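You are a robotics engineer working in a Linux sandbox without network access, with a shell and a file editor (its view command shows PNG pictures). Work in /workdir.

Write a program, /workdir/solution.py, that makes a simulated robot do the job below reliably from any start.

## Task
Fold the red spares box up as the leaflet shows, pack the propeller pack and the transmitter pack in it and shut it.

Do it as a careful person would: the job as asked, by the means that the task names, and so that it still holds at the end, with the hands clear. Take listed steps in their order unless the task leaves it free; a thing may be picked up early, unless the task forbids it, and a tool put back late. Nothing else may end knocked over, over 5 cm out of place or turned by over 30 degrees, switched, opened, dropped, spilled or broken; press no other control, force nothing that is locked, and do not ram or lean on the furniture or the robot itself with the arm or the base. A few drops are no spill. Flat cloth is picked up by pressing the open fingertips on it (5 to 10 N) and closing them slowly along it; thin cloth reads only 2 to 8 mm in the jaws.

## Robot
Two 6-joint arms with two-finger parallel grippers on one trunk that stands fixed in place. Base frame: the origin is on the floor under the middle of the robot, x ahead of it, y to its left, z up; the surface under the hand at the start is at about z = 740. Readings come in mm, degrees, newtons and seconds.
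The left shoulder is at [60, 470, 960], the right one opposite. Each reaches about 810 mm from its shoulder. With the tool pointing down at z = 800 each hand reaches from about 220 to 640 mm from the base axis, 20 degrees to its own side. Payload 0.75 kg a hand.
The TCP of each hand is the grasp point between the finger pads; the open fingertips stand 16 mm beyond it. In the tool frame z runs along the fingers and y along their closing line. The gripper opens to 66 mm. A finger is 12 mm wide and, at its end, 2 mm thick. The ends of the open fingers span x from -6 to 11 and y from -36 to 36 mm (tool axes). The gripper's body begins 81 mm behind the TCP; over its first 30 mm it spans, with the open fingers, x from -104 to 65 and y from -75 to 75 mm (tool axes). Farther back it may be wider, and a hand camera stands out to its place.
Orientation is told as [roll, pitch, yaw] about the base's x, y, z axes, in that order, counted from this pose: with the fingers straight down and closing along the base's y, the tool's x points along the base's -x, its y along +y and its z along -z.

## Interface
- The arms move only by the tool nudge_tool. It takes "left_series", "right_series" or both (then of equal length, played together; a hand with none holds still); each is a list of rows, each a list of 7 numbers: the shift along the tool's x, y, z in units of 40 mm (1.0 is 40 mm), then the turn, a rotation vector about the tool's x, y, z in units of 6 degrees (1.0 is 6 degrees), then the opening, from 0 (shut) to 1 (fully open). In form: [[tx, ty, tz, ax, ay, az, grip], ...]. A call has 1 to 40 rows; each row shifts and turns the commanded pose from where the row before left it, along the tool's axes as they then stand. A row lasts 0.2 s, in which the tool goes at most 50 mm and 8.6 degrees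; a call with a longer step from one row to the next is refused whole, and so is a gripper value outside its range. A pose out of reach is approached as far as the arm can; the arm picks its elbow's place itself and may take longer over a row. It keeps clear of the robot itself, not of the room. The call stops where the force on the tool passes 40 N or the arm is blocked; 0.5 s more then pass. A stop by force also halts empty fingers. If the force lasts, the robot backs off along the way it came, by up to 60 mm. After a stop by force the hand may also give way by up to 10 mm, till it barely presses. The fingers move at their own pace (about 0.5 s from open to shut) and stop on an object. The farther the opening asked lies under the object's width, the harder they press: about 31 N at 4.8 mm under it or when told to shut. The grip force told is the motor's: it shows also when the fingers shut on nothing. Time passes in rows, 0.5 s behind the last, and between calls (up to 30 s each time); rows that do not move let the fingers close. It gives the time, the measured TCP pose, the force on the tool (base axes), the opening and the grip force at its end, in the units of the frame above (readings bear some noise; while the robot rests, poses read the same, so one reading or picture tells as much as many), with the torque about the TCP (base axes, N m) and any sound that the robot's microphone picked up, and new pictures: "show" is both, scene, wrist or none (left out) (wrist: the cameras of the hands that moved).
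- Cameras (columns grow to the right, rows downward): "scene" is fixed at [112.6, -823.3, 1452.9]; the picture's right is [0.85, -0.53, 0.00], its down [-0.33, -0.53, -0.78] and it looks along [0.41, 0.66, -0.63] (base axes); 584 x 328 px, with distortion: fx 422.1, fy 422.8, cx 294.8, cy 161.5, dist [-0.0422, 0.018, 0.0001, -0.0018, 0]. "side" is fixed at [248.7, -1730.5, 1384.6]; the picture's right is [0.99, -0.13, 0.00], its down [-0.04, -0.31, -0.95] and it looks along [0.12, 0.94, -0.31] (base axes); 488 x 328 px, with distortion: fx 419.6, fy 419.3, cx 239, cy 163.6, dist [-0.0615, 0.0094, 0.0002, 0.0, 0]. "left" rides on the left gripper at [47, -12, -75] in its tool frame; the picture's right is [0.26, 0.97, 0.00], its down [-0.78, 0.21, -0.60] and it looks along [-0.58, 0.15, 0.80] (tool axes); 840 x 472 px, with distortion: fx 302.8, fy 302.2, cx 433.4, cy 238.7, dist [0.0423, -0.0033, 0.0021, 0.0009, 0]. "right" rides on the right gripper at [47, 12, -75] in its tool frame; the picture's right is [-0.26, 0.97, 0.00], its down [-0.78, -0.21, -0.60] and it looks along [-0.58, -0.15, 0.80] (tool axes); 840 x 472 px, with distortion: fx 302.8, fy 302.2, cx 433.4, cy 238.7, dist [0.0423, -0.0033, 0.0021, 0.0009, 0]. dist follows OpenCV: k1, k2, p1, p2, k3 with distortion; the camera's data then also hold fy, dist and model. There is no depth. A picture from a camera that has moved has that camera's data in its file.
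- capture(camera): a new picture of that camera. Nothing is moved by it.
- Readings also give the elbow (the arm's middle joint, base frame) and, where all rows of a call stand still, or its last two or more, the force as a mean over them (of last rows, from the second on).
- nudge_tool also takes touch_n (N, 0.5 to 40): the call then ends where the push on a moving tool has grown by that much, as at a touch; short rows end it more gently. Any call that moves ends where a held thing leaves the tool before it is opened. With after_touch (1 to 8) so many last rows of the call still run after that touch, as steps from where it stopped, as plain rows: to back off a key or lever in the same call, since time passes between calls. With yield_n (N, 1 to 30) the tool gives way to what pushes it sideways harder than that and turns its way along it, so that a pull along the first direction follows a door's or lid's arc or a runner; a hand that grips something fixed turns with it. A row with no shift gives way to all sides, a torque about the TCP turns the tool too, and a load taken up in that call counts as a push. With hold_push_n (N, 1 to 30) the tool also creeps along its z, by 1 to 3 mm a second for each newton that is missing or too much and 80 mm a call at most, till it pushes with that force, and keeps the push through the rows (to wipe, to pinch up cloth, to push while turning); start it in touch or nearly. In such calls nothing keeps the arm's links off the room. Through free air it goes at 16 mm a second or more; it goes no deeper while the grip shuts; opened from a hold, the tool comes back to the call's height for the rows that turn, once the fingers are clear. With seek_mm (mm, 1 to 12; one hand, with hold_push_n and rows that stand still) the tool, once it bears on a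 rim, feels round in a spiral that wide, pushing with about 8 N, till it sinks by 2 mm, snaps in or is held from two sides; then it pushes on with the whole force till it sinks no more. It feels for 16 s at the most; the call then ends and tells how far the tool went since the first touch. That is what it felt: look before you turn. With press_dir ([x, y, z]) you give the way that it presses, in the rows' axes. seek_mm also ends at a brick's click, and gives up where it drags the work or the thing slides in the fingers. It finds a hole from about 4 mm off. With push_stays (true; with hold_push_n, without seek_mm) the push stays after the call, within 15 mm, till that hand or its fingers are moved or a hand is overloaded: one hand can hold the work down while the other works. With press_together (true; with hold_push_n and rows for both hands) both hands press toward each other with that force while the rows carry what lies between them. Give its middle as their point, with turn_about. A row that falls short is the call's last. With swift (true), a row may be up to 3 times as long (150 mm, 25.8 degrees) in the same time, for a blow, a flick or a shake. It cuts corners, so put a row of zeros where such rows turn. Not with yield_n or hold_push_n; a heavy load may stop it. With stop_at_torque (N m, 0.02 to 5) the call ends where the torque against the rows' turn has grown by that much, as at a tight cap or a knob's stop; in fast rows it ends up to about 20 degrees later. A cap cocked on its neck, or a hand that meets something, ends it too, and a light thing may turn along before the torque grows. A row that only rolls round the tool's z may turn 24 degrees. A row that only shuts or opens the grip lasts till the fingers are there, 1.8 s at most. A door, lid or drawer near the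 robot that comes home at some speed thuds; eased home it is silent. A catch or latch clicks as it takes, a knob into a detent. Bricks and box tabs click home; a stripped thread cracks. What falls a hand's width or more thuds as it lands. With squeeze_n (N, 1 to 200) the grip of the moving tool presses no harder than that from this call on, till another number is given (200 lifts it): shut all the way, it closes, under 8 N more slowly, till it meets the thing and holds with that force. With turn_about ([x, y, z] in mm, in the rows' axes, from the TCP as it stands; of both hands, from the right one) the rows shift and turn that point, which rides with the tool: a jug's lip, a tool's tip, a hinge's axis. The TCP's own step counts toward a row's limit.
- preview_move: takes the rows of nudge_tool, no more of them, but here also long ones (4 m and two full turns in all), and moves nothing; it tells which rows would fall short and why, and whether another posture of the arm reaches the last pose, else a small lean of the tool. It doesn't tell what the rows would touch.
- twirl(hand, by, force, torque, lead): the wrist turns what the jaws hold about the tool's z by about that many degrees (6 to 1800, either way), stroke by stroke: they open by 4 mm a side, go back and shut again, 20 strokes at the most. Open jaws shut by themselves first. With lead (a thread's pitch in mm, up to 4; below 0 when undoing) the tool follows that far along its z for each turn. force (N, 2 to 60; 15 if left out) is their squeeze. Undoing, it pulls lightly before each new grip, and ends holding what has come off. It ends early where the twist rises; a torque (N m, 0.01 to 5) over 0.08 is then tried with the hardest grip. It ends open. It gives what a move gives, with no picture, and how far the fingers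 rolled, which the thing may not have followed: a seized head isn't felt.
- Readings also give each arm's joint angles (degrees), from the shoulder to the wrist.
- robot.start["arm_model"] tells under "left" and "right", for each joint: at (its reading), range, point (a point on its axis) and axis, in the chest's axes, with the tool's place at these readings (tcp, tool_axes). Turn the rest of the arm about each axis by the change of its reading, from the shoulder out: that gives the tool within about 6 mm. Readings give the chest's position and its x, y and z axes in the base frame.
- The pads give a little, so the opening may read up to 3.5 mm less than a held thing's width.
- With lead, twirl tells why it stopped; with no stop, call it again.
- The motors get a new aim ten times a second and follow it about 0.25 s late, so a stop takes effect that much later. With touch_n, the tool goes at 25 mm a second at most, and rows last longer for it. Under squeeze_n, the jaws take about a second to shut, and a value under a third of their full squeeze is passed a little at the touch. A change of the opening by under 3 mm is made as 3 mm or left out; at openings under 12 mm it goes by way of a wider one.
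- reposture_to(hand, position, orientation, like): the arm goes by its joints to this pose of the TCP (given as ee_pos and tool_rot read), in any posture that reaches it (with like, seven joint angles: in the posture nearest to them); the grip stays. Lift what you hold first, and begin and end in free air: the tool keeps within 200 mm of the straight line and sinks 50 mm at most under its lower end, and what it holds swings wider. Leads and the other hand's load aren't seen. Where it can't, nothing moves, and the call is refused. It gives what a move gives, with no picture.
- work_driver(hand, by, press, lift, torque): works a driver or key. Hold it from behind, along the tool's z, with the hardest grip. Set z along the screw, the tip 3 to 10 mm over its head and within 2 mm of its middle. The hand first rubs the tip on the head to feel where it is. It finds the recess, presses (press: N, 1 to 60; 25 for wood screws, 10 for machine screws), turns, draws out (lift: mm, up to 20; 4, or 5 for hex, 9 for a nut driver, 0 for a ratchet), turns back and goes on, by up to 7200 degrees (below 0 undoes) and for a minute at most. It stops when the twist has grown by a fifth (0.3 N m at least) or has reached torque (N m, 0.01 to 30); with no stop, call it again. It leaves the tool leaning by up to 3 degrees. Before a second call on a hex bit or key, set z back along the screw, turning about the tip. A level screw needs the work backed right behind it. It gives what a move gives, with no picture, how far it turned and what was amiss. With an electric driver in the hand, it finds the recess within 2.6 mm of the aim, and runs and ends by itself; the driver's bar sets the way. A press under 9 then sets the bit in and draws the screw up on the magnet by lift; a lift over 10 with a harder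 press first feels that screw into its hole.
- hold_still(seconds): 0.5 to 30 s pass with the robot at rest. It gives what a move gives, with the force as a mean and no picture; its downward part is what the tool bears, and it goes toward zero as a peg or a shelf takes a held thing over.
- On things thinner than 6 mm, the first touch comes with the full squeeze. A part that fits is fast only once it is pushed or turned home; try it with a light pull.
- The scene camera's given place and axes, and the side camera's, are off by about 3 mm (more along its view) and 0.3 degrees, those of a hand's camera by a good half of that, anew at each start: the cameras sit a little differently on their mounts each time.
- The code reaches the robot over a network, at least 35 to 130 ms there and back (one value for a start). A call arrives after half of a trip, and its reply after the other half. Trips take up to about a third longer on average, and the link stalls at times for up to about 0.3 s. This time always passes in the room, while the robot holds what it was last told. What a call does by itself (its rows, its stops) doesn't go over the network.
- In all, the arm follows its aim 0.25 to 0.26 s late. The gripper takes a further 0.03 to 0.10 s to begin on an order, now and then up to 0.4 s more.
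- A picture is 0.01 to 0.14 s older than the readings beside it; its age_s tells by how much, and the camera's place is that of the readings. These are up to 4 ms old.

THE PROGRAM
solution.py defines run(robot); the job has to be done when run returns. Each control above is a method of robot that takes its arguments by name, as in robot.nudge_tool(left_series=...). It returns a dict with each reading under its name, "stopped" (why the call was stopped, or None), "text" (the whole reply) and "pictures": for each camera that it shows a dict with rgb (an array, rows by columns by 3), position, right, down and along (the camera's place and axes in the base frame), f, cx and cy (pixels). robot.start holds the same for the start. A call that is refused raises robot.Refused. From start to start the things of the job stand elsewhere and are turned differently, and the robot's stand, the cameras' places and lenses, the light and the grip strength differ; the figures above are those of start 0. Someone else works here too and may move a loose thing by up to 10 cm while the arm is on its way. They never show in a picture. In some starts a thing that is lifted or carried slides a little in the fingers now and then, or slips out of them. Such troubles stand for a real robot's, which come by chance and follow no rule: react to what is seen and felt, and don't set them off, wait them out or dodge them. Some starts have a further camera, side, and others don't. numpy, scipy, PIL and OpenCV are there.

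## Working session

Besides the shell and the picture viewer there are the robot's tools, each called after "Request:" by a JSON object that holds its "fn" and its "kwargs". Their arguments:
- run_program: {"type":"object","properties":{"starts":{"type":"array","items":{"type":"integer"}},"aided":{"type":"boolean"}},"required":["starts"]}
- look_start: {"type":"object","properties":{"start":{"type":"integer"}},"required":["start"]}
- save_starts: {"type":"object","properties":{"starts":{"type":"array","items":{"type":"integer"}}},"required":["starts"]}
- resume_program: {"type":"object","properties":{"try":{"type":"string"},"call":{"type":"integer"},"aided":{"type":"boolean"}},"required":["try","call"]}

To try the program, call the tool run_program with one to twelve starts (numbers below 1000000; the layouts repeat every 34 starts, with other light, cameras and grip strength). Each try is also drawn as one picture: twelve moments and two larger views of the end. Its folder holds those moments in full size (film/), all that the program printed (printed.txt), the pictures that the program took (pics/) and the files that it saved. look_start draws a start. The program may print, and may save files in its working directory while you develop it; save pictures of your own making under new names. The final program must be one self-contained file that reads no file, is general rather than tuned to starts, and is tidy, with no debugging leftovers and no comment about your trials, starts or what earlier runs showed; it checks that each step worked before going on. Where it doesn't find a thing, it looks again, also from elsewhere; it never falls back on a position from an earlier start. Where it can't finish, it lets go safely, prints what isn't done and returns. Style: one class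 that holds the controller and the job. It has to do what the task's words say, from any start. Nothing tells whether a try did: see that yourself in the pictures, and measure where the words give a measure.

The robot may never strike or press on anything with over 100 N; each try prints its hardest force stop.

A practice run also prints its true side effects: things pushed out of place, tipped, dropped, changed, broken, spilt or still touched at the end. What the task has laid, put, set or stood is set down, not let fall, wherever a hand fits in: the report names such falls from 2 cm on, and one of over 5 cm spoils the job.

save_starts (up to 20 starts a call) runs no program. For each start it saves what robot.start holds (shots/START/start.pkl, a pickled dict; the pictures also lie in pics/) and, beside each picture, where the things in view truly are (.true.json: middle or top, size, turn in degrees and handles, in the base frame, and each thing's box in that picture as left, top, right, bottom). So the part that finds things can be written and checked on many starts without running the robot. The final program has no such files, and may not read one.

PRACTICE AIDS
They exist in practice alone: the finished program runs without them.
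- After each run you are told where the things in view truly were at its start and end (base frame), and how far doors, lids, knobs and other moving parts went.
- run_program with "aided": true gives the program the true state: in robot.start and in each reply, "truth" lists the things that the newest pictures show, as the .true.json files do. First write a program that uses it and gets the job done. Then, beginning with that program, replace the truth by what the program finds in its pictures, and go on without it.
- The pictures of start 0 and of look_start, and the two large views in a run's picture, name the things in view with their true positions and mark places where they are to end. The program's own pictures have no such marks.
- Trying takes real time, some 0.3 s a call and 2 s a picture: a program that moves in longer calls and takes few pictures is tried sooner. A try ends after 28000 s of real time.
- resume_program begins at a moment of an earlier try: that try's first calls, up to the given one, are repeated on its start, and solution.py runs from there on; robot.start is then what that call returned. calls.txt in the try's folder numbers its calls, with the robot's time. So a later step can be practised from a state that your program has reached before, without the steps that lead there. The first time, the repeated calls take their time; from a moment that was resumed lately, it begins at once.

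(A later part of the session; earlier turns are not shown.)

Request:
{"fn": "run_program", "kwargs": {"starts": [57,58,60,61,62,63,64,67,47,49,40,45], "aided": true}}

```text
start 57: the program ran to its end; ended at 1928 s after 873 calls; force stops 0; side effects: none; picture: runs/077_start57/film.png
truly, at the start (base frame, mm): red spares box middle [364.0, -22.0, 741.0], turned 162.0 degrees; propeller pack middle [317.0, 266.0, 749.0], turned 91.0 degrees; red spares box inside top [364.0, -24.0, 743.0], turned 162.0 degrees; transmitter pack middle [484.0, 221.0, 749.0], turned -110.0 degrees; red spares box inner wall middle [416.0, 134.0, 741.0], turned to -0.0 degrees (shut 90.0, open 0.0); red spares box wall top middle [407.0, 107.0, 741.0], turned to -0.0 degrees (shut 90.0, open 0.0); red spares box right side middle [258.0, 13.0, 741.0], turned to 0.0 degrees (shut 90.0, open 0.0); red spares box right front ear middle [292.0, 115.0, 741.0], turned to -0.0 degrees (shut 90.0, open 0.0); red spares box right back ear middle [224.0, -88.0, 741.0], turned to 0.0 degrees (shut 90.0, open 0.0); red spares box back wall middle [331.0, -124.0, 741.0], turned to -0.0 degrees (shut 90.0, open 0.0); red spares box front wall middle [398.0, 80.0, 741.0], turned to -0.0 degrees (shut 90.0, open 0.0); red spares box right lid wing middle [201.0, -192.0, 741.0], turned to 0.0 degrees (shut 90.0, open 0.0); red spares box lid middle [299.0, -221.0, 741.0], turned to 0.0 degrees (shut 90.0, open 0.0); red spares box left side middle [471.0, -58.0, 741.0], turned to 0.0 degrees (shut 90.0, open 0.0); red spares box left back ear middle [437.0, -159.0, 741.0], turned to 0.0 degrees (shut 90.0, open 0.0); red spares box left front ear middle [504.0, 45.0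, 741.0], turned to -0.0 degrees (shut 90.0, open 0.0)
truly, at the end (base frame, mm): red spares box middle [385.0, 86.0, 741.0], turned -178.0 degrees; propeller pack middle [386.0, 111.0, 752.0], turned -178.0 degrees; red spares box inside top [385.0, 84.0, 743.0], turned -178.0 degrees; transmitter pack middle [387.0, 49.0, 752.0], turned -179.0 degrees; red spares box right lid wing middle [304.0, 79.0, 770.0], turned to 90.0 degrees (shut 90.0, open 0.0); red spares box right side middle [299.0, 83.0, 767.0], turned to 89.6 degrees (shut 90.0, open 0.0); red spares box right front ear middle [326.0, 163.0, 767.0], turned to 89.6 degrees (shut 90.0, open 0.0); red spares box lid middle [386.0, 79.0, 790.0], turned to 94.3 degrees (shut 90.0, open 0.0); red spares box wall top middle [383.0, 164.0, 793.0], turned to 82.0 degrees (shut 90.0, open 0.0); red spares box right back ear middle [330.0, 6.0, 767.0], turned to 89.5 degrees (shut 90.0, open 0.0); red spares box inner wall middle [383.0, 161.0, 768.0], turned to 97.1 degrees (shut 90.0, open 0.0); red spares box lid flap middle [383.0, 156.0, 766.0], turned to 85.5 degrees (shut 90.0, open 0.0); red spares box front wall middle [383.0, 168.0, 767.0], turned to 89.5 degrees (shut 90.0, open 0.0); red spares box back wall middle [388.0, 3.0, 767.0], turned to 87.7 degrees (shut 90.0, open 0.0); red spares box left front ear middle [440.0, 166.0, 767.0], turned to 89.6 degrees (shut 90.0, open 0.0); red spares box left lid wing middle [465.0, 84.0, 770.0], turned to 95.9 degrees (shut 90.0, open 0.0)
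truly, parts that move: red spares box inner wall turns from 90 (shut) to 0 (open) degrees: -0 at the start, -0.1 to 108.5 on the way, 97.1 at the end; red spares box wall top turns from 90 (shut) to 0 (open) degrees: -0 at the start, -0.1 to 97.5 on the way, 82 at the end; red spares box right side turns from 90 (shut) to 0 (open) degrees: 0 at the start, 0 to 152.3 on the way, 89.6 at the end; red spares box right front ear turns from 90 (shut) to 0 (open) degrees: -0 at the start, -50.3 to 151.6 on the way, 89.6 at the end; red spares box right back ear turns from 90 (shut) to 0 (open) degrees: 0 at the start, -50.2 to 156.3 on the way, 89.5 at the end; red spares box back wall turns from 90 (shut) to 0 (open) degrees: -0 at the start, -1.1 to 90.5 on the way, 87.7 at the end; red spares box front wall turns from 90 (shut) to 0 (open) degrees: -0 at the start, -0.2 to 90.7 on the way, 89.5 at the end; red spares box right lid wing turns from 90 (shut) to 0 (open) degrees: 0 at the start, 0 to 162.7 on the way, 90 at the end

start 58: the program ran to its end; ended at 1948 s after 885 calls; force stops 1, the hardest at 40 N; side effects: none; picture: runs/077_start58/film.png
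truly, at the start (base frame, mm): red spares box middle [353.0, -25.0, 741.0], turned 165.0 degrees; propeller pack middle [331.0, 218.0, 749.0], turned 167.0 degrees; red spares box inside top [353.0, -27.0, 743.0], turned 165.0 degrees; transmitter pack middle [330.0, 345.0, 749.0], turned 40.0 degrees; red spares box right side middle [245.0, 3.0, 741.0], turned to 0.0 degrees (shut 90.0, open 0.0); red spares box right back ear middle [218.0, -100.0, 741.0], turned to 0.0 degrees (shut 90.0, open 0.0); red spares box back wall middle [326.0, -129.0, 741.0], turned to -0.0 degrees (shut 90.0, open 0.0); red spares box right front ear middle [272.0, 107.0, 741.0], turned to -0.0 degrees (shut 90.0, open 0.0); red spares box front wall middle [380.0, 78.0, 741.0], turned to -0.0 degrees (shut 90.0, open 0.0); red spares box inner wall middle [395.0, 134.0, 741.0], turned to -0.0 degrees (shut 90.0, open 0.0); red spares box wall top middle [388.0, 106.0, 741.0], turned to -0.0 degrees (shut 90.0, open 0.0); red spares box left side middle [462.0, -54.0, 741.0], turned to 0.0 degrees (shut 90.0, open 0.0); red spares box left back ear middle [434.0, -157.0, 741.0], turned to 0.0 degrees (shut 90.0, open 0.0); red spares box right lid wing middle [201.0, -205.0, 741.0], turned to 0.0 degrees (shut 90.0, open 0.0); red spares box lid middle [300.0, -228.0, 741.0], turned to 0.0 degrees (shut 90.0, open 0.0); red spares box left front ear middle [489.0, 50.0, 741.0], turned to -0.0 degrees (shut 90.0, open 0.0)
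truly, at the end (base frame, mm): red spares box middle [385.0, 84.0, 741.0], turned -179.0 degrees; propeller pack middle [386.0, 109.0, 752.0], turned 180.0 degrees; red spares box inside top [385.0, 83.0, 743.0], turned -179.0 degrees; transmitter pack middle [388.0, 46.0, 752.0], turned 1.0 degrees; red spares box right lid wing middle [304.0, 79.0, 771.0], turned to 91.3 degrees (shut 90.0, open 0.0); red spares box right side middle [299.0, 84.0, 767.0], turned to 89.7 degrees (shut 90.0, open 0.0); red spares box right front ear middle [327.0, 162.0, 767.0], turned to 89.6 degrees (shut 90.0, open 0.0); red spares box lid middle [386.0, 77.0, 791.0], turned to 93.7 degrees (shut 90.0, open 0.0); red spares box wall top middle [385.0, 163.0, 793.0], turned to 83.6 degrees (shut 90.0, open 0.0); red spares box right back ear middle [328.0, 5.0, 767.0], turned to 89.5 degrees (shut 90.0, open 0.0); red spares box lid flap middle [385.0, 155.0, 768.0], turned to 86.0 degrees (shut 90.0, open 0.0); red spares box inner wall middle [385.0, 159.0, 768.0], turned to 95.5 degrees (shut 90.0, open 0.0); red spares box front wall middle [385.0, 166.0, 767.0], turned to 89.5 degrees (shut 90.0, open 0.0); red spares box back wall middle [386.0, 2.0, 767.0], turned to 87.6 degrees (shut 90.0, open 0.0); red spares box left front ear middle [442.0, 163.0, 767.0], turned to 89.6 degrees (shut 90.0, open 0.0); red spares box left lid wing middle [465.0, 81.0, 771.0], turned to 95.9 degrees (shut 90.0, open 0.0)
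truly, parts that move: red spares box right side turns from 90 (shut) to 0 (open) degrees: 0 at the start, 0 to 151 on the way, 89.7 at the end; red spares box right back ear turns from 90 (shut) to 0 (open) degrees: 0 at the start, -45.4 to 155 on the way, 89.5 at the end; red spares box back wall turns from 90 (shut) to 0 (open) degrees: -0 at the start, -0.9 to 90.5 on the way, 87.6 at the end; red spares box right front ear turns from 90 (shut) to 0 (open) degrees: -0 at the start, -45.4 to 152.4 on the way, 89.6 at the end; red spares box front wall turns from 90 (shut) to 0 (open) degrees: -0 at the start, -0.2 to 90.7 on the way, 89.5 at the end; red spares box inner wall turns from 90 (shut) to 0 (open) degrees: -0 at the start, -0.4 to 109.1 on the way, 95.5 at the end; red spares box wall top turns from 90 (shut) to 0 (open) degrees: -0 at the start, -0.1 to 97 on the way, 83.6 at the end; red spares box left side turns from 90 (shut) to 0 (open) degrees: 0 at the start, 0 to 148.4 on the way, 89.5 at the end

start 60: the program ran to its end; ended at 1866 s after 783 calls; force stops 0; side effects: none; picture: runs/077_start60/film.png
truly, at the start (base frame, mm): red spares box middle [298.0, -176.0, 741.0], turned 171.0 degrees; propeller pack middle [403.0, 114.0, 749.0], turned 130.0 degrees; red spares box inside top [298.0, -178.0, 743.0], turned 171.0 degrees; transmitter pack middle [513.0, 53.0, 749.0], turned -105.0 degrees; red spares box left back ear middle [391.0, -299.0, 741.0], turned to 0.0 degrees (shut 90.0, open 0.0); red spares box left side middle [409.0, -194.0, 741.0], turned to 0.0 degrees (shut 90.0, open 0.0); red spares box back wall middle [281.0, -282.0, 741.0], turned to -0.0 degrees (shut 90.0, open 0.0); red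 spares box left lid wing middle [364.0, -402.0, 741.0], turned to 0.0 degrees (shut 90.0, open 0.0); leaflet middle [675.0, -232.0, 873.0], turned -99.0 degrees; red spares box left front ear middle [426.0, -88.0, 741.0], turned to -0.0 degrees (shut 90.0, open 0.0); red spares box lid middle [264.0, -382.0, 741.0], turned to 0.0 degrees (shut 90.0, open 0.0); red spares box front wall middle [315.0, -70.0, 741.0], turned to -0.0 degrees (shut 90.0, open 0.0); red spares box inner wall middle [324.0, -13.0, 741.0], turned to -0.0 degrees (shut 90.0, open 0.0); red spares box wall top middle [320.0, -41.0, 741.0], turned to -0.0 degrees (shut 90.0, open 0.0); red spares box right front ear middle [205.0, -52.0, 741.0], turned to -0.0 degrees (shut 90.0, open 0.0); red spares box lid flap middle [249.0, -479.0, 741.0], turned to 0.0 degrees (shut 90.0, open 0.0)
truly, at the end (base frame, mm): red spares box middle [383.0, 96.0, 741.0], turned -179.0 degrees; propeller pack middle [384.0, 123.0, 752.0], turned -180.0 degrees; red spares box inside top [383.0, 94.0, 743.0], turned -179.0 degrees; transmitter pack middle [383.0, 61.0, 752.0], turned 0.0 degrees; red spares box right lid wing middle [301.0, 91.0, 772.0], turned to 89.7 degrees (shut 90.0, open 0.0); red spares box right side middle [297.0, 95.0, 767.0], turned to 90.0 degrees (shut 90.0, open 0.0); red spares box lid middle [383.0, 89.0, 792.0], turned to 92.7 degrees (shut 90.0, open 0.0); red spares box wall top middle [382.0, 175.0, 793.0], turned to 81.1 degrees (shut 90.0, open 0.0); red spares box lid flap middle [382.0, 166.0, 771.0], turned to 87.0 degrees (shut 90.0, open 0.0); red spares box inner wall middle [382.0, 171.0, 768.0], turned to 98.0 degrees (shut 90.0, open 0.0); red spares box front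 wall middle [382.0, 178.0, 767.0], turned to 89.5 degrees (shut 90.0, open 0.0); red spares box back wall middle [384.0, 13.0, 767.0], turned to 87.6 degrees (shut 90.0, open 0.0); red spares box left front ear middle [440.0, 175.0, 767.0], turned to 89.6 degrees (shut 90.0, open 0.0); red spares box left lid wing middle [463.0, 93.0, 773.0], turned to 97.4 degrees (shut 90.0, open 0.0); red spares box left back ear middle [442.0, 18.0, 767.0], turned to 89.5 degrees (shut 90.0, open 0.0); red spares box left side middle [470.0, 97.0, 767.0], turned to 90.0 degrees (shut 90.0, open 0.0)
truly, parts that move: red spares box left back ear turns from 90 (shut) to 0 (open) degrees: 0 at the start, -54.5 to 156.3 on the way, 89.5 at the end; red spares box left side turns from 90 (shut) to 0 (open) degrees: 0 at the start, 0 to 153.6 on the way, 90 at the end; red spares box back wall turns from 90 (shut) to 0 (open) degrees: -0 at the start, -0.8 to 90.5 on the way, 87.6 at the end; red spares box left lid wing turns from 90 (shut) to 0 (open) degrees: 0 at the start, 0 to 166.1 on the way, 97.4 at the end; red spares box left front ear turns from 90 (shut) to 0 (open) degrees: -0 at the start, -54.6 to 151.5 on the way, 89.6 at the end; red spares box lid turns from 90 (shut) to 0 (open) degrees: 0 at the start, -1.2 to 92.7 on the way, 92.7 at the end; red spares box front wall turns from 90 (shut) to 0 (open) degrees: -0 at the start, -0.5 to 90.6 on the way, 89.5 at the end; red spares box inner wall turns from 90 (shut) to 0 (open) degrees: -0 at the start, -0.2 to 108.4 on the way, 98 at the end

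start 61: the program ran to its end; ended at 1841 s after 839 calls; force stops 1, the hardest at 40 N; side effects: none; picture: runs/077_start61/film.png
truly, at the start (base frame, mm): red spares box middle [341.0, -60.0, 741.0], turned -160.0 degrees; propeller pack middle [357.0, 230.0, 749.0], turned 12.0 degrees; red spares box inside top [342.0, -61.0, 743.0], turned -160.0 degrees; transmitter pack middle [587.0, 234.0, 749.0], turned 169.0 degrees; red spares box left front ear middle [411.0, 79.0, 741.0], turned to -0.0 degrees (shut 90.0, open 0.0); red spares box inner wall middle [286.0, 95.0, 741.0], turned to -0.0 degrees (shut 90.0, open 0.0); red spares box wall top middle [296.0, 69.0, 741.0], turned to -0.0 degrees (shut 90.0, open 0.0); red spares box front wall middle [305.0, 41.0, 741.0], turned to -0.0 degrees (shut 90.0, open 0.0); red spares box right side middle [235.0, -97.0, 741.0], turned to 0.0 degrees (shut 90.0, open 0.0); red spares box left side middle [447.0, -22.0, 741.0], turned to 0.0 degrees (shut 90.0, open 0.0); red spares box right front ear middle [200.0, 4.0, 741.0], turned to -0.0 degrees (shut 90.0, open 0.0); red spares box right back ear middle [271.0, -198.0, 741.0], turned to 0.0 degrees (shut 90.0, open 0.0); red spares box back wall middle [377.0, -161.0, 741.0], turned to -0.0 degrees (shut 90.0, open 0.0); red spares box left back ear middle [482.0, -123.0, 741.0], turned to 0.0 degrees (shut 90.0, open 0.0); red spares box right lid wing middle [316.0, -294.0, 741.0], turned to 0.0 degrees (shut 90.0, open 0.0); red spares box lid middle [411.0, -257.0, 741.0], turned to 0.0 degrees (shut 90.0, open 0.0)
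truly, at the end (base frame, mm): red spares box middle [384.0, 80.0, 741.0], turned -178.0 degrees; propeller pack middle [385.0, 105.0, 752.0], turned 1.0 degrees; red spares box inside top [384.0, 78.0, 743.0], turned -178.0 degrees; transmitter pack middle [388.0, 42.0, 752.0], turned -179.0 degrees; red spares box right lid wing middle [302.0, 73.0, 771.0], turned to 90.8 degrees (shut 90.0, open 0.0); red spares box right side middle [297.0, 77.0, 767.0], turned to 89.7 degrees (shut 90.0, open 0.0); red spares box right front ear middle [324.0, 157.0, 767.0], turned to 89.6 degrees (shut 90.0, open 0.0); red spares box lid middle [384.0, 73.0, 791.0], turned to 93.4 degrees (shut 90.0, open 0.0); red spares box wall top middle [382.0, 159.0, 793.0], turned to 83.2 degrees (shut 90.0, open 0.0); red spares box right back ear middle [328.0, 0.0, 767.0], turned to 89.5 degrees (shut 90.0, open 0.0); red spares box lid flap middle [382.0, 150.0, 769.0], turned to 86.3 degrees (shut 90.0, open 0.0); red spares box inner wall middle [382.0, 155.0, 768.0], turned to 95.9 degrees (shut 90.0, open 0.0); red spares box front wall middle [381.0, 162.0, 767.0], turned to 89.5 degrees (shut 90.0, open 0.0); red spares box back wall middle [387.0, -3.0, 767.0], turned to 87.6 degrees (shut 90.0, open 0.0); red spares box left front ear middle [439.0, 160.0, 767.0], turned to 89.6 degrees (shut 90.0, open 0.0); red spares box left lid wing middle [464.0, 78.0, 771.0], turned to 96.6 degrees (shut 90.0, open 0.0)
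truly, parts that move: red spares box left front ear turns from 90 (shut) to 0 (open) degrees: -0 at the start, -54.2 to 151.3 on the way, 89.6 at the end; red spares box inner wall turns from 90 (shut) to 0 (open) degrees: -0 at the start, -0.1 to 109.3 on the way, 95.9 at the end; red spares box wall top turns from 90 (shut) to 0 (open) degrees: -0 at the start, -0.2 to 97.9 on the way, 83.2 at the end; red spares box front wall turns from 90 (shut) to 0 (open) degrees: -0 at the start, -0.4 to 90.7 on the way, 89.5 at the end; red spares box right side turns from 90 (shut) to 0 (open) degrees: 0 at the start, 0 to 150.7 on the way, 89.7 at the end; red spares box left side turns from 90 (shut) to 0 (open) degrees: 0 at the start, 0 to 153.5 on the way, 89.8 at the end; red spares box right front ear turns from 90 (shut) to 0 (open) degrees: -0 at the start, -44.5 to 152.3 on the way, 89.6 at the end; red spares box right back ear turns from 90 (shut) to 0 (open) degrees: 0 at the start, -44.5 to 155.7 on the way, 89.5 at the end

start 62: the program ran to its end; ended at 2044 s after 937 calls; force stops 1, the hardest at 40 N; side effects: none; picture: runs/077_start62/film.png
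truly, at the start (base frame, mm): red spares box middle [336.0, -156.0, 741.0], turned -168.0 degrees; propeller pack middle [290.0, 179.0, 749.0], turned 91.0 degrees; red spares box inside top [336.0, -158.0, 743.0], turned -168.0 degrees; transmitter pack middle [455.0, 88.0, 749.0], turned 44.0 degrees; red spares box front wall middle [314.0, -51.0, 741.0], turned to -0.0 degrees (shut 90.0, open 0.0); red spares box right side middle [226.0, -180.0, 741.0], turned to 0.0 degrees (shut 90.0, open 0.0); red spares box wall top middle [308.0, -23.0, 741.0], turned to -0.0 degrees (shut 90.0, open 0.0); red spares box left side middle [446.0, -133.0, 741.0], turned to 0.0 degrees (shut 90.0, open 0.0); red spares box back wall middle [358.0, -261.0, 741.0], turned to -0.0 degrees (shut 90.0, open 0.0); red spares box right front ear middle [204.0, -74.0, 741.0], turned to -0.0 degrees (shut 90.0, open 0.0); red spares box inner wall middle [302.0, 5.0, 741.0], turned to -0.0 degrees (shut 90.0, open 0.0); red spares box left front ear middle [423.0, -28.0, 741.0], turned to -0.0 degrees (shut 90.0, open 0.0); red spares box right back ear middle [249.0, -284.0, 741.0], turned to 0.0 degrees (shut 90.0, open 0.0); red spares box left back ear middle [468.0, -238.0, 741.0], turned to 0.0 degrees (shut 90.0, open 0.0); red spares box lid middle [379.0, -361.0, 741.0], turned to 0.0 degrees (shut 90.0, open 0.0); red spares box right lid wing middle [281.0, -385.0, 741.0], turned to 0.0 degrees (shut 90.0, open 0.0)
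truly, at the end (base frame, mm): red spares box middle [379.0, 75.0, 741.0], turned -179.0 degrees; propeller pack middle [379.0, 99.0, 752.0], turned -179.0 degrees; red spares box inside top [379.0, 74.0, 743.0], turned -179.0 degrees; transmitter pack middle [379.0, 37.0, 752.0], turned 0.0 degrees; red spares box right lid wing middle [297.0, 70.0, 771.0], turned to 91.6 degrees (shut 90.0, open 0.0); red spares box right side middle [292.0, 74.0, 767.0], turned to 90.0 degrees (shut 90.0, open 0.0); red spares box lid middle [379.0, 68.0, 791.0], turned to 93.6 degrees (shut 90.0, open 0.0); red spares box wall top middle [377.0, 154.0, 792.0], turned to 91.5 degrees (shut 90.0, open 0.0); red spares box lid flap middle [377.0, 146.0, 768.0], turned to 86.1 degrees (shut 90.0, open 0.0); red spares box inner wall middle [377.0, 150.0, 767.0], turned to 87.7 degrees (shut 90.0, open 0.0); red spares box front wall middle [377.0, 157.0, 767.0], turned to 89.4 degrees (shut 90.0, open 0.0); red spares box back wall middle [380.0, -7.0, 767.0], turned to 87.6 degrees (shut 90.0, open 0.0); red spares box left front ear middle [435.0, 155.0, 767.0], turned to 89.6 degrees (shut 90.0, open 0.0); red spares box left lid wing middle [459.0, 72.0, 771.0], turned to 95.6 degrees (shut 90.0, open 0.0); red spares box left back ear middle [438.0, -2.0, 767.0], turned to 89.5 degrees (shut 90.0, open 0.0); red spares box left side middle [465.0, 77.0, 767.0], turned to 89.9 degrees (shut 90.0, open 0.0)
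truly, parts that move: red spares box front wall turns from 90 (shut) to 0 (open) degrees: -0 at the start, -0.3 to 90.6 on the way, 89.4 at the end; red spares box right side turns from 90 (shut) to 0 (open) degrees: 0 at the start, -0.2 to 151.9 on the way, 90 at the end; red spares box wall top turns from 90 (shut) to 0 (open) degrees: -0 at the start, -0.1 to 97.1 on the way, 91.5 at the end; red spares box left side turns from 90 (shut) to 0 (open) degrees: 0 at the start, 0 to 156.6 on the way, 89.9 at the end; red spares box back wall turns from 90 (shut) to 0 (open) degrees: -0 at the start, -1.1 to 90.5 on the way, 87.6 at the end; red spares box right front ear turns from 90 (shut) to 0 (open) degrees: -0 at the start, -49 to 150.9 on the way, 89.6 at the end; red spares box inner wall turns from 90 (shut) to 0 (open) degrees: -0 at the start, -0.2 to 109.5 on the way, 87.7 at the end; red spares box left front ear turns from 90 (shut) to 0 (open) degrees: -0 at the start, -64.5 to 151.4 on the way, 89.6 at the end

start 63: the program ran to its end; ended at 1815 s after 809 calls; force stops 0; side effects: none; picture: runs/077_start63/film.png
truly, at the start (base frame, mm): red spares box middle [332.0, -168.0, 741.0], turned 166.0 degrees; propeller pack middle [534.0, 200.0, 749.0], turned 149.0 degrees; red spares box inside top [331.0, -170.0, 743.0], turned 166.0 degrees; transmitter pack middle [401.0, 137.0, 749.0], turned -176.0 degrees; red spares box left side middle [440.0, -196.0, 741.0], turned to 0.0 degrees (shut 90.0, open 0.0); red spares box front wall middle [358.0, -64.0, 741.0], turned to -0.0 degrees (shut 90.0, open 0.0); red spares box left front ear middle [466.0, -91.0, 741.0], turned to -0.0 degrees (shut 90.0, open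 0.0); red spares box wall top middle [365.0, -36.0, 741.0], turned to -0.0 degrees (shut 90.0, open 0.0); red spares box inner wall middle [371.0, -9.0, 741.0], turned to -0.0 degrees (shut 90.0, open 0.0); red spares box back wall middle [305.0, -273.0, 741.0], turned to -0.0 degrees (shut 90.0, open 0.0); red spares box left back ear middle [414.0, -299.0, 741.0], turned to 0.0 degrees (shut 90.0, open 0.0); red spares box right side middle [223.0, -141.0, 741.0], turned to 0.0 degrees (shut 90.0, open 0.0); red spares box right front ear middle [249.0, -37.0, 741.0], turned to -0.0 degrees (shut 90.0, open 0.0); red spares box right back ear middle [197.0, -245.0, 741.0], turned to 0.0 degrees (shut 90.0, open 0.0); leaflet middle [669.0, -238.0, 873.0], turned -107.0 degrees; red spares box lid middle [281.0, -372.0, 741.0], turned to 0.0 degrees (shut 90.0, open 0.0)
truly, at the end (base frame, mm): red spares box middle [383.0, 80.0, 741.0], turned -179.0 degrees; propeller pack middle [383.0, 106.0, 752.0], turned -179.0 degrees; red spares box inside top [383.0, 78.0, 743.0], turned -179.0 degrees; transmitter pack middle [386.0, 43.0, 752.0], turned -179.0 degrees; red spares box right lid wing middle [302.0, 74.0, 770.0], turned to 90.2 degrees (shut 90.0, open 0.0); red spares box right side middle [297.0, 78.0, 767.0], turned to 89.7 degrees (shut 90.0, open 0.0); red spares box right front ear middle [324.0, 157.0, 767.0], turned to 89.6 degrees (shut 90.0, open 0.0); red spares box lid middle [383.0, 73.0, 790.0], turned to 94.1 degrees (shut 90.0, open 0.0); red spares box wall top middle [382.0, 158.0, 793.0], turned to 83.1 degrees (shut 90.0, open 0.0); red spares box right back ear middle [327.0, 0.0, 767.0], turned to 89.5 degrees (shut 90.0, open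 0.0); red spares box inner wall middle [382.0, 155.0, 768.0], turned to 96.0 degrees (shut 90.0, open 0.0); red spares box lid flap middle [382.0, 150.0, 767.0], turned to 85.7 degrees (shut 90.0, open 0.0); red spares box front wall middle [382.0, 162.0, 767.0], turned to 89.5 degrees (shut 90.0, open 0.0); red spares box back wall middle [385.0, -3.0, 767.0], turned to 87.7 degrees (shut 90.0, open 0.0); red spares box left front ear middle [439.0, 160.0, 767.0], turned to 89.6 degrees (shut 90.0, open 0.0); red spares box left lid wing middle [463.0, 77.0, 770.0], turned to 96.0 degrees (shut 90.0, open 0.0)
truly, parts that move: red spares box left side turns from 90 (shut) to 0 (open) degrees: 0 at the start, 0 to 151.9 on the way, 90.1 at the end; red spares box front wall turns from 90 (shut) to 0 (open) degrees: -0 at the start, -0.2 to 90.9 on the way, 89.5 at the end; red spares box left front ear turns from 90 (shut) to 0 (open) degrees: -0 at the start, -48.6 to 151.8 on the way, 89.6 at the end; red spares box wall top turns from 90 (shut) to 0 (open) degrees: -0 at the start, -0.1 to 98 on the way, 83.1 at the end; red spares box inner wall turns from 90 (shut) to 0 (open) degrees: -0 at the start, -0.1 to 108.8 on the way, 96 at the end; red spares box back wall turns from 90 (shut) to 0 (open) degrees: -0 at the start, -0.7 to 90.5 on the way, 87.7 at the end; red spares box left back ear turns from 90 (shut) to 0 (open) degrees: 0 at the start, -48.6 to 156.1 on the way, 89.5 at the end; red spares box right side turns from 90 (shut) to 0 (open) degrees: 0 at the start, 0 to 150.1 on the way, 89.7 at the end

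start 64: the program ran to its end; ended at 1852 s after 832 calls; force stops 0; side effects: none; picture: runs/077_start64/film.png
truly, at the start (base frame, mm): red spares box middle [379.0, -126.0, 741.0], turned -170.0 degrees; propeller pack middle [584.0, 45.0, 749.0], turned -56.0 degrees; red spares box inside top [379.0, -128.0, 743.0], turned -170.0 degrees; transmitter pack middle [455.0, 199.0, 749.0], turned -81.0 degrees; red spares box back wall middle [398.0, -232.0, 741.0], turned to -0.0 degrees (shut 90.0, open 0.0); red spares box lid middle [416.0, -332.0, 741.0], turned to 0.0 degrees (shut 90.0, open 0.0); red spares box right back ear middle [287.0, -251.0, 741.0], turned to 0.0 degrees (shut 90.0, open 0.0); red spares box left back ear middle [508.0, -211.0, 741.0], turned to 0.0 degrees (shut 90.0, open 0.0); red spares box inner wall middle [350.0, 36.0, 741.0], turned to -0.0 degrees (shut 90.0, open 0.0); red spares box right lid wing middle [316.0, -353.0, 741.0], turned to 0.0 degrees (shut 90.0, open 0.0); red spares box left lid wing middle [516.0, -317.0, 741.0], turned to 0.0 degrees (shut 90.0, open 0.0); red spares box wall top middle [355.0, 8.0, 741.0], turned to -0.0 degrees (shut 90.0, open 0.0); red spares box right side middle [268.0, -146.0, 741.0], turned to 0.0 degrees (shut 90.0, open 0.0); red spares box left side middle [489.0, -106.0, 741.0], turned to 0.0 degrees (shut 90.0, open 0.0); red spares box front wall middle [360.0, -21.0, 741.0], turned to -0.0 degrees (shut 90.0, open 0.0); red spares box lid flap middle [433.0, -428.0, 741.0], turned to 0.0 degrees (shut 90.0, open 0.0)
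truly, at the end (base frame, mm): red spares box middle [381.0, 90.0, 741.0], turned -179.0 degrees; propeller pack middle [383.0, 116.0, 752.0], turned 1.0 degrees; red spares box inside top [381.0, 89.0, 743.0], turned -179.0 degrees; transmitter pack middle [385.0, 54.0, 752.0], turned 1.0 degrees; red spares box right lid wing middle [300.0, 84.0, 771.0], turned to 90.8 degrees (shut 90.0, open 0.0); red spares box right side middle [295.0, 88.0, 767.0], turned to 89.8 degrees (shut 90.0, open 0.0); red spares box right front ear middle [322.0, 167.0, 767.0], turned to 89.6 degrees (shut 90.0, open 0.0); red spares box lid middle [381.0, 83.0, 791.0], turned to 93.8 degrees (shut 90.0, open 0.0); red spares box wall top middle [380.0, 169.0, 793.0], turned to 83.8 degrees (shut 90.0, open 0.0); red spares box right back ear middle [325.0, 11.0, 767.0], turned to 89.5 degrees (shut 90.0, open 0.0); red spares box lid flap middle [380.0, 160.0, 768.0], turned to 86.0 degrees (shut 90.0, open 0.0); red spares box inner wall middle [380.0, 165.0, 768.0], turned to 95.4 degrees (shut 90.0, open 0.0); red spares box front wall middle [380.0, 172.0, 767.0], turned to 89.5 degrees (shut 90.0, open 0.0); red spares box back wall middle [383.0, 8.0, 767.0], turned to 87.6 degrees (shut 90.0, open 0.0); red spares box left front ear middle [437.0, 170.0, 767.0], turned to 89.6 degrees (shut 90.0, open 0.0); red spares box left lid wing middle [461.0, 88.0, 771.0], turned to 96.6 degrees (shut 90.0, open 0.0)
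truly, parts that move: red spares box back wall turns from 90 (shut) to 0 (open) degrees: -0 at the start, -0.7 to 90.5 on the way, 87.6 at the end; red spares box lid turns from 90 (shut) to 0 (open) degrees: 0 at the start, -1.1 to 93.8 on the way, 93.8 at the end; red spares box right back ear turns from 90 (shut) to 0 (open) degrees: 0 at the start, -55.9 to 155.5 on the way, 89.5 at the end; red spares box left back ear turns from 90 (shut) to 0 (open) degrees: 0 at the start, -57.6 to 156.5 on the way, 89.5 at the end; red spares box inner wall turns from 90 (shut) to 0 (open) degrees: -0 at the start, -0.2 to 109 on the way, 95.4 at the end; red spares box right lid wing turns from 90 (shut) to 0 (open) degrees: 0 at the start, 0 to 162.6 on the way, 90.8 at the end; red spares box left lid wing turns from 90 (shut) to 0 (open) degrees: 0 at the start, 0 to 165.5 on the way, 96.6 at the end; red spares box wall top turns from 90 (shut) to 0 (open) degrees: -0 at the start, -0.1 to 97.7 on the way, 83.8 at the end

start 67: the program ran to its end; ended at 1924 s after 850 calls; force stops 0; side effects: none; picture: runs/077_start67/film.png
truly, at the start (base frame, mm): red spares box middle [395.0, -134.0, 741.0], turned 170.0 degrees; propeller pack middle [442.0, 208.0, 749.0], turned -157.0 degrees; red spares box inside top [395.0, -135.0, 743.0], turned 170.0 degrees; transmitter pack middle [436.0, 107.0, 749.0], turned 167.0 degrees; red spares box back wall middle [376.0, -239.0, 741.0], turned to -0.0 degrees (shut 90.0, open 0.0); red spares box right back ear middle [266.0, -219.0, 741.0], turned to 0.0 degrees (shut 90.0, open 0.0); red spares box right side middle [285.0, -114.0, 741.0], turned to 0.0 degrees (shut 90.0, open 0.0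); red spares box left back ear middle [486.0, -259.0, 741.0], turned to 0.0 degrees (shut 90.0, open 0.0); red spares box left side middle [505.0, -154.0, 741.0], turned to 0.0 degrees (shut 90.0, open 0.0); red spares box lid middle [358.0, -339.0, 741.0], turned to 0.0 degrees (shut 90.0, open 0.0); red spares box front wall middle [414.0, -28.0, 741.0], turned to -0.0 degrees (shut 90.0, open 0.0); red spares box inner wall middle [424.0, 28.0, 741.0], turned to -0.0 degrees (shut 90.0, open 0.0); red spares box right lid wing middle [257.0, -325.0, 741.0], turned to 0.0 degrees (shut 90.0, open 0.0); red spares box right front ear middle [304.0, -8.0, 741.0], turned to -0.0 degrees (shut 90.0, open 0.0); red spares box wall top middle [419.0, 0.0, 741.0], turned to -0.0 degrees (shut 90.0, open 0.0); red spares box left lid wing middle [457.0, -361.0, 741.0], turned to 0.0 degrees (shut 90.0, open 0.0)
truly, at the end (base frame, mm): red spares box middle [388.0, 86.0, 741.0], turned -179.0 degrees; propeller pack middle [389.0, 111.0, 752.0], turned -179.0 degrees; red spares box inside top [388.0, 84.0, 743.0], turned -179.0 degrees; transmitter pack middle [389.0, 50.0, 752.0], turned -178.0 degrees; red spares box right lid wing middle [306.0, 80.0, 771.0], turned to 89.7 degrees (shut 90.0, open 0.0); red spares box right side middle [302.0, 84.0, 767.0], turned to 89.7 degrees (shut 90.0, open 0.0); red spares box right front ear middle [329.0, 163.0, 767.0], turned to 89.6 degrees (shut 90.0, open 0.0); red spares box lid middle [389.0, 79.0, 791.0], turned to 93.6 degrees (shut 90.0, open 0.0); red spares box wall top middle [387.0, 165.0, 793.0], turned to 82.6 degrees (shut 90.0, open 0.0); red spares box right back ear middle [332.0, 6.0, 767.0], turned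 to 89.5 degrees (shut 90.0, open 0.0); red spares box lid flap middle [387.0, 156.0, 768.0], turned to 86.2 degrees (shut 90.0, open 0.0); red spares box inner wall middle [387.0, 161.0, 768.0], turned to 96.6 degrees (shut 90.0, open 0.0); red spares box front wall middle [387.0, 168.0, 767.0], turned to 89.5 degrees (shut 90.0, open 0.0); red spares box back wall middle [390.0, 3.0, 767.0], turned to 87.6 degrees (shut 90.0, open 0.0); red spares box left front ear middle [444.0, 166.0, 767.0], turned to 89.6 degrees (shut 90.0, open 0.0); red spares box left lid wing middle [468.0, 84.0, 771.0], turned to 96.5 degrees (shut 90.0, open 0.0)
truly, parts that move: red spares box back wall turns from 90 (shut) to 0 (open) degrees: -0 at the start, -1.3 to 90.5 on the way, 87.6 at the end; red spares box right back ear turns from 90 (shut) to 0 (open) degrees: 0 at the start, -45 to 155.9 on the way, 89.5 at the end; red spares box right side turns from 90 (shut) to 0 (open) degrees: 0 at the start, 0 to 150.9 on the way, 89.7 at the end; red spares box left back ear turns from 90 (shut) to 0 (open) degrees: 0 at the start, -64.5 to 156.2 on the way, 89.5 at the end; red spares box left side turns from 90 (shut) to 0 (open) degrees: 0 at the start, 0 to 156.6 on the way, 90 at the end; red spares box lid turns from 90 (shut) to 0 (open) degrees: 0 at the start, -1.2 to 93.6 on the way, 93.6 at the end; red spares box front wall turns from 90 (shut) to 0 (open) degrees: -0 at the start, -0.2 to 90.6 on the way, 89.5 at the end; red spares box inner wall turns from 90 (shut) to 0 (open) degrees: -0 at the start, -0.2 to 108.1 on the way, 96.6 at the end

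start 47: the program ran to its end; ended at 1875 s after 832 calls; force stops 0; side effects: none; picture: runs/077_start47/film.png
truly, at the start (base frame, mm): red spares box middle [464.0, 21.0, 741.0], turned 179.0 degrees; propeller pack middle [343.0, 286.0, 749.0], turned 35.0 degrees; red spares box inside top [464.0, 19.0, 743.0], turned 179.0 degrees; transmitter pack middle [496.0, 297.0, 749.0], turned -170.0 degrees; red spares box right back ear middle [351.0, -84.0, 741.0], turned to 0.0 degrees (shut 90.0, open 0.0); red spares box right side middle [352.0, 23.0, 741.0], turned to 0.0 degrees (shut 90.0, open 0.0); red spares box inner wall middle [467.0, 186.0, 741.0], turned to -0.0 degrees (shut 90.0, open 0.0); red spares box back wall middle [463.0, -86.0, 741.0], turned to -0.0 degrees (shut 90.0, open 0.0); red spares box wall top middle [467.0, 157.0, 741.0], turned to -0.0 degrees (shut 90.0, open 0.0); red spares box right lid wing middle [359.0, -190.0, 741.0], turned to 0.0 degrees (shut 90.0, open 0.0); red spares box right front ear middle [354.0, 131.0, 741.0], turned to -0.0 degrees (shut 90.0, open 0.0); red spares box front wall middle [466.0, 128.0, 741.0], turned to -0.0 degrees (shut 90.0, open 0.0); red spares box lid middle [461.0, -188.0, 741.0], turned to 0.0 degrees (shut 90.0, open 0.0); red spares box left front ear middle [578.0, 127.0, 741.0], turned to -0.0 degrees (shut 90.0, open 0.0); red spares box left back ear middle [575.0, -88.0, 741.0], turned to 0.0 degrees (shut 90.0, open 0.0); red spares box left side middle [577.0, 19.0, 741.0], turned to 0.0 degrees (shut 90.0, open 0.0)
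truly, at the end (base frame, mm): red spares box middle [384.0, 86.0, 741.0], turned -178.0 degrees; propeller pack middle [385.0, 110.0, 752.0], turned 1.0 degrees; red spares box inside top [384.0, 84.0, 743.0], turned -178.0 degrees; transmitter pack middle [384.0, 50.0, 752.0], turned -178.0 degrees; red spares box right lid wing middle [303.0, 79.0, 771.0], turned to 90.2 degrees (shut 90.0, open 0.0); red spares box right side middle [298.0, 83.0, 767.0], turned to 89.7 degrees (shut 90.0, open 0.0); red spares box right front ear middle [325.0, 162.0, 767.0], turned to 89.6 degrees (shut 90.0, open 0.0); red spares box lid middle [385.0, 78.0, 791.0], turned to 93.8 degrees (shut 90.0, open 0.0); red spares box wall top middle [382.0, 164.0, 793.0], turned to 82.1 degrees (shut 90.0, open 0.0); red spares box right back ear middle [329.0, 5.0, 767.0], turned to 89.5 degrees (shut 90.0, open 0.0); red spares box lid flap middle [382.0, 156.0, 768.0], turned to 86.0 degrees (shut 90.0, open 0.0); red spares box inner wall middle [382.0, 160.0, 768.0], turned to 97.0 degrees (shut 90.0, open 0.0); red spares box front wall middle [382.0, 167.0, 767.0], turned to 89.5 degrees (shut 90.0, open 0.0); red spares box back wall middle [387.0, 3.0, 767.0], turned to 87.6 degrees (shut 90.0, open 0.0); red spares box left front ear middle [439.0, 166.0, 767.0], turned to 89.6 degrees (shut 90.0, open 0.0); red spares box left lid wing middle [464.0, 84.0, 771.0], turned to 98.2 degrees (shut 90.0, open 0.0)
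truly, parts that move: red spares box right back ear turns from 90 (shut) to 0 (open) degrees: 0 at the start, -45.1 to 155.8 on the way, 89.5 at the end; red spares box right side turns from 90 (shut) to 0 (open) degrees: 0 at the start, 0 to 150.9 on the way, 89.7 at the end; red spares box inner wall turns from 90 (shut) to 0 (open) degrees: -0 at the start, -0.2 to 109 on the way, 97 at the end; red spares box back wall turns from 90 (shut) to 0 (open) degrees: -0 at the start, -1 to 90.5 on the way, 87.6 at the end; red spares box wall top turns from 90 (shut) to 0 (open) degrees: -0 at the start, -0.3 to 97.5 on the way, 82.1 at the end; red spares box right lid wing turns from 90 (shut) to 0 (open) degrees: 0 at the start, 0 to 162.9 on the way, 90.2 at the end; red spares box right front ear turns from 90 (shut) to 0 (open) degrees: -0 at the start, -45.1 to 151.7 on the way, 89.6 at the end; red spares box front wall turns from 90 (shut) to 0 (open) degrees: -0 at the start, -0.2 to 90.8 on the way, 89.5 at the end

start 49: the program ran to its end; ended at 2030 s after 905 calls; force stops 1, the hardest at 40 N; side effects: none; picture: runs/077_start49/film.png
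truly, at the start (base frame, mm): red spares box middle [329.0, -73.0, 741.0], turned 144.0 degrees; propeller pack middle [356.0, 269.0, 749.0], turned -176.0 degrees; red spares box inside top [328.0, -74.0, 743.0], turned 144.0 degrees; transmitter pack middle [537.0, 142.0, 749.0], turned 128.0 degrees; red spares box back wall middle [266.0, -160.0, 741.0], turned to -0.0 degrees (shut 90.0, open 0.0); red spares box right side middle [238.0, -8.0, 741.0], turned to 0.0 degrees (shut 90.0, open 0.0); red spares box right back ear middle [176.0, -94.0, 741.0], turned to 0.0 degrees (shut 90.0, open 0.0); red spares box right front ear middle [300.0, 80.0, 741.0], turned to -0.0 degrees (shut 90.0, open 0.0); red spares box left side middle [420.0, -138.0, 741.0], turned to -0.0 degrees (shut 90.0, open 0.0); red spares box front wall middle [391.0, 14.0, 741.0], turned to -0.0 degrees (shut 90.0, open 0.0); red spares box left back ear middle [358.0, -225.0, 741.0], turned to 0.0 degrees (shut 90.0, open 0.0); red spares box inner wall middle [425.0, 61.0, 741.0], turned to -0.0 degrees (shut 90.0, open 0.0); red spares box lid middle [207.0, -243.0, 741.0], turned to -0.0 degrees (shut 90.0, open 0.0); red spares box wall top middle [408.0, 38.0, 741.0], turned to -0.0 degrees (shut 90.0, open 0.0); red spares box right lid wing middle [122.0, -187.0, 741.0], turned to 0.0 degrees (shut 90.0, open 0.0); red spares box left front ear middle [482.0, -51.0, 741.0], turned to -0.0 degrees (shut 90.0, open 0.0)
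truly, at the end (base frame, mm): red spares box middle [384.0, 83.0, 741.0], turned -178.0 degrees; propeller pack middle [385.0, 110.0, 752.0], turned -178.0 degrees; red spares box inside top [384.0, 82.0, 743.0], turned -178.0 degrees; transmitter pack middle [386.0, 48.0, 752.0], turned -179.0 degrees; red spares box right lid wing middle [303.0, 76.0, 770.0], turned to 90.1 degrees (shut 90.0, open 0.0); red spares box right side middle [298.0, 80.0, 767.0], turned to 89.7 degrees (shut 90.0, open 0.0); red spares box right front ear middle [324.0, 160.0, 767.0], turned to 89.6 degrees (shut 90.0, open 0.0); red spares box lid middle [385.0, 76.0, 790.0], turned to 94.0 degrees (shut 90.0, open 0.0); red spares box wall top middle [382.0, 162.0, 793.0], turned to 82.3 degrees (shut 90.0, open 0.0); red spares box right back ear middle [329.0, 3.0, 767.0], turned to 89.5 degrees (shut 90.0, open 0.0); red spares box inner wall middle [382.0, 158.0, 768.0], turned to 96.8 degrees (shut 90.0, open 0.0); red spares box lid flap middle [382.0, 154.0, 767.0], turned to 85.7 degrees (shut 90.0, open 0.0); red spares box front wall middle [381.0, 165.0, 767.0], turned to 89.5 degrees (shut 90.0, open 0.0); red spares box back wall middle [387.0, 1.0, 767.0], turned to 87.7 degrees (shut 90.0, open 0.0); red spares box left front ear middle [439.0, 164.0, 767.0], turned to 89.6 degrees (shut 90.0, open 0.0); red spares box left lid wing middle [464.0, 82.0, 771.0], turned to 97.6 degrees (shut 90.0, open 0.0)
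truly, parts that move: red spares box back wall turns from 90 (shut) to 0 (open) degrees: -0 at the start, -1.1 to 90.5 on the way, 87.7 at the end; red spares box right side turns from 90 (shut) to 0 (open) degrees: 0 at the start, 0 to 149.8 on the way, 89.7 at the end; red spares box right back ear turns from 90 (shut) to 0 (open) degrees: 0 at the start, -41.1 to 156.3 on the way, 89.5 at the end; red spares box right front ear turns from 90 (shut) to 0 (open) degrees: -0 at the start, -41.1 to 152 on the way, 89.6 at the end; red spares box left side turns from 90 (shut) to 0 (open) degrees: -0 at the start, -0.1 to 155.1 on the way, 90.1 at the end; red spares box front wall turns from 90 (shut) to 0 (open) degrees: -0 at the start, -0.8 to 90.6 on the way, 89.5 at the end; red spares box left back ear turns from 90 (shut) to 0 (open) degrees: 0 at the start, -59.5 to 156.6 on the way, 89.5 at the end; red spares box inner wall turns from 90 (shut) to 0 (open) degrees: -0 at the start, -0.2 to 108 on the way, 96.8 at the end

start 40: the program ran to its end; ended at 1919 s after 848 calls; force stops 1, the hardest at 42 N; side effects: none; picture: runs/077_start40/film.png
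truly, at the start (base frame, mm): red spares box middle [334.0, -41.0, 741.0], turned 156.0 degrees; propeller pack middle [364.0, 238.0, 749.0], turned 10.0 degrees; red spares box inside top [333.0, -43.0, 743.0], turned 156.0 degrees; transmitter pack middle [541.0, 211.0, 749.0], turned -61.0 degrees; red spares box inner wall middle [400.0, 109.0, 741.0], turned to -0.0 degrees (shut 90.0, open 0.0); red spares box right side middle [231.0, 4.0, 741.0], turned to 0.0 degrees (shut 90.0, open 0.0); red spares box wall top middle [389.0, 83.0, 741.0], turned to -0.0 degrees (shut 90.0, open 0.0); red spares box right front ear middle [274.0, 102.0, 741.0], turned to -0.0 degrees (shut 90.0, open 0.0); red spares box back wall middle [291.0, -139.0, 741.0], turned to -0.0 degrees (shut 90.0, open 0.0); red spares box right back ear middle [188.0, -94.0, 741.0], turned to 0.0 degrees (shut 90.0, open 0.0); red spares box front wall middle [377.0, 57.0, 741.0], turned to -0.0 degrees (shut 90.0, open 0.0); red spares box left side middle [436.0, -86.0, 741.0], turned to 0.0 degrees (shut 90.0, open 0.0); red spares box left back ear middle [393.0, -184.0, 741.0], turned to 0.0 degrees (shut 90.0, open 0.0); red spares box lid middle [250.0, -233.0, 741.0], turned to 0.0 degrees (shut 90.0, open 0.0); red spares box right lid wing middle [155.0, -195.0, 741.0], turned to 0.0 degrees (shut 90.0, open 0.0); red spares box left front ear middle [480.0, 12.0, 741.0], turned to -0.0 degrees (shut 90.0, open 0.0)
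truly, at the end (base frame, mm): red spares box middle [385.0, 84.0, 741.0], turned -179.0 degrees; propeller pack middle [386.0, 108.0, 752.0], turned 1.0 degrees; red spares box inside top [385.0, 82.0, 743.0], turned -179.0 degrees; transmitter pack middle [385.0, 46.0, 752.0], turned 0.0 degrees; red spares box right lid wing middle [303.0, 78.0, 771.0], turned to 90.1 degrees (shut 90.0, open 0.0); red spares box right side middle [298.0, 83.0, 767.0], turned to 89.7 degrees (shut 90.0, open 0.0); red spares box right front ear middle [326.0, 161.0, 767.0], turned to 89.6 degrees (shut 90.0, open 0.0); red spares box lid middle [385.0, 77.0, 791.0], turned to 93.8 degrees (shut 90.0, open 0.0); red spares box wall top middle [384.0, 162.0, 793.0], turned to 83.2 degrees (shut 90.0, open 0.0); red spares box lid flap middle [384.0, 154.0, 768.0], turned to 86.0 degrees (shut 90.0, open 0.0); red spares box inner wall middle [384.0, 158.0, 768.0], turned to 95.9 degrees (shut 90.0, open 0.0); red spares box front wall middle [384.0, 165.0, 767.0], turned to 89.5 degrees (shut 90.0, open 0.0); red spares box back wall middle [386.0, 1.0, 767.0], turned to 87.6 degrees (shut 90.0, open 0.0); red spares box left front ear middle [441.0, 163.0, 767.0], turned to 89.6 degrees (shut 90.0, open 0.0); red spares box left lid wing middle [464.0, 80.0, 771.0], turned to 96.4 degrees (shut 90.0, open 0.0); red spares box left back ear middle [443.0, 6.0, 767.0], turned to 89.5 degrees (shut 90.0, open 0.0)
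truly, parts that move: red spares box inner wall turns from 90 (shut) to 0 (open) degrees: -0 at the start, -0.2 to 109.4 on the way, 95.9 at the end; red spares box right side turns from 90 (shut) to 0 (open) degrees: 0 at the start, 0 to 154 on the way, 89.7 at the end; red spares box wall top turns from 90 (shut) to 0 (open) degrees: -0 at the start, -0.1 to 97.2 on the way, 83.2 at the end; red spares box right front ear turns from 90 (shut) to 0 (open) degrees: -0 at the start, -56.4 to 151.8 on the way, 89.6 at the end; red spares box back wall turns from 90 (shut) to 0 (open) degrees: -0 at the start, -1.2 to 90.5 on the way, 87.6 at the end; red spares box right back ear turns from 90 (shut) to 0 (open) degrees: 0 at the start, -56.4 to 156 on the way, 89.5 at the end; red spares box front wall turns from 90 (shut) to 0 (open) degrees: -0 at the start, -0.2 to 90.6 on the way, 89.5 at the end; red spares box left side turns from 90 (shut) to 0 (open) degrees: 0 at the start, -0.1 to 155.5 on the way, 89.8 at the end

start 45: the program ran to its end; ended at 2048 s after 892 calls; force stops 0; side effects: none; picture: runs/077_start45/film.png
truly, at the start (base frame, mm): red spares box middle [455.0, -167.0, 741.0], turned -159.0 degrees; propeller pack middle [332.0, 204.0, 749.0], turned -63.0 degrees; red spares box inside top [455.0, -168.0, 743.0], turned -159.0 degrees; transmitter pack middle [450.0, 106.0, 749.0], turned 51.0 degrees; red spares box inner wall middle [396.0, -13.0, 741.0], turned to -0.0 degrees (shut 90.0, open 0.0); red spares box wall top middle [406.0, -40.0, 741.0], turned to -0.0 degrees (shut 90.0, open 0.0); red spares box right front ear middle [312.0, -107.0, 741.0], turned to -0.0 degrees (shut 90.0, open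 0.0); red spares box front wall middle [416.0, -67.0, 741.0], turned to -0.0 degrees (shut 90.0, open 0.0); red spares box right side middle [350.0, -207.0, 741.0], turned to 0.0 degrees (shut 90.0, open 0.0); red spares box left front ear middle [521.0, -26.0, 741.0], turned to -0.0 degrees (shut 90.0, open 0.0); red spares box right back ear middle [388.0, -307.0, 741.0], turned to 0.0 degrees (shut 90.0, open 0.0); red spares box left side middle [559.0, -127.0, 741.0], turned to 0.0 degrees (shut 90.0, open 0.0); red spares box back wall middle [493.0, -267.0, 741.0], turned to -0.0 degrees (shut 90.0, open 0.0)
truly, at the end (base frame, mm): red spares box middle [388.0, 96.0, 741.0], turned -177.0 degrees; propeller pack middle [386.0, 119.0, 752.0], turned 3.0 degrees; red spares box inside top [388.0, 94.0, 743.0], turned -177.0 degrees; transmitter pack middle [390.0, 58.0, 752.0], turned 3.0 degrees; red spares box right lid wing middle [306.0, 88.0, 771.0], turned to 90.0 degrees (shut 90.0, open 0.0); red spares box right side middle [302.0, 92.0, 767.0], turned to 90.8 degrees (shut 90.0, open 0.0); red spares box right front ear middle [328.0, 172.0, 767.0], turned to 89.6 degrees (shut 90.0, open 0.0); red spares box lid middle [388.0, 89.0, 791.0], turned to 93.4 degrees (shut 90.0, open 0.0); red spares box wall top middle [384.0, 174.0, 792.0], turned to 92.3 degrees (shut 90.0, open 0.0); red spares box right back ear middle [334.0, 15.0, 767.0], turned to 89.7 degrees (shut 90.0, open 0.0); red spares box lid flap middle [385.0, 166.0, 769.0], turned to 86.3 degrees (shut 90.0, open 0.0); red spares box inner wall middle [384.0, 171.0, 767.0], turned to 86.9 degrees (shut 90.0, open 0.0); red spares box front wall middle [384.0, 178.0, 767.0], turned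 to 89.5 degrees (shut 90.0, open 0.0); red spares box back wall middle [392.0, 13.0, 767.0], turned to 87.6 degrees (shut 90.0, open 0.0); red spares box left front ear middle [442.0, 177.0, 767.0], turned to 89.6 degrees (shut 90.0, open 0.0); red spares box left lid wing middle [468.0, 96.0, 771.0], turned to 96.7 degrees (shut 90.0, open 0.0)
truly, parts that move: red spares box inner wall turns from 90 (shut) to 0 (open) degrees: -0 at the start, -0.3 to 108.5 on the way, 86.9 at the end; red spares box wall top turns from 90 (shut) to 0 (open) degrees: -0 at the start, -0.2 to 97.3 on the way, 92.3 at the end; red spares box right front ear turns from 90 (shut) to 0 (open) degrees: -0 at the start, -47.7 to 151.6 on the way, 89.6 at the end; red spares box front wall turns from 90 (shut) to 0 (open) degrees: -0 at the start, -1.1 to 91 on the way, 89.5 at the end; red spares box right side turns from 90 (shut) to 0 (open) degrees: 0 at the start, 0 to 151.5 on the way, 90.8 at the end; red spares box left front ear turns from 90 (shut) to 0 (open) degrees: -0 at the start, -44.2 to 151.9 on the way, 89.6 at the end; red spares box right back ear turns from 90 (shut) to 0 (open) degrees: 0 at the start, -47.6 to 155.7 on the way, 89.7 at the end; red spares box left side turns from 90 (shut) to 0 (open) degrees: 0 at the start, 0 to 150.7 on the way, 89.7 at the end
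```

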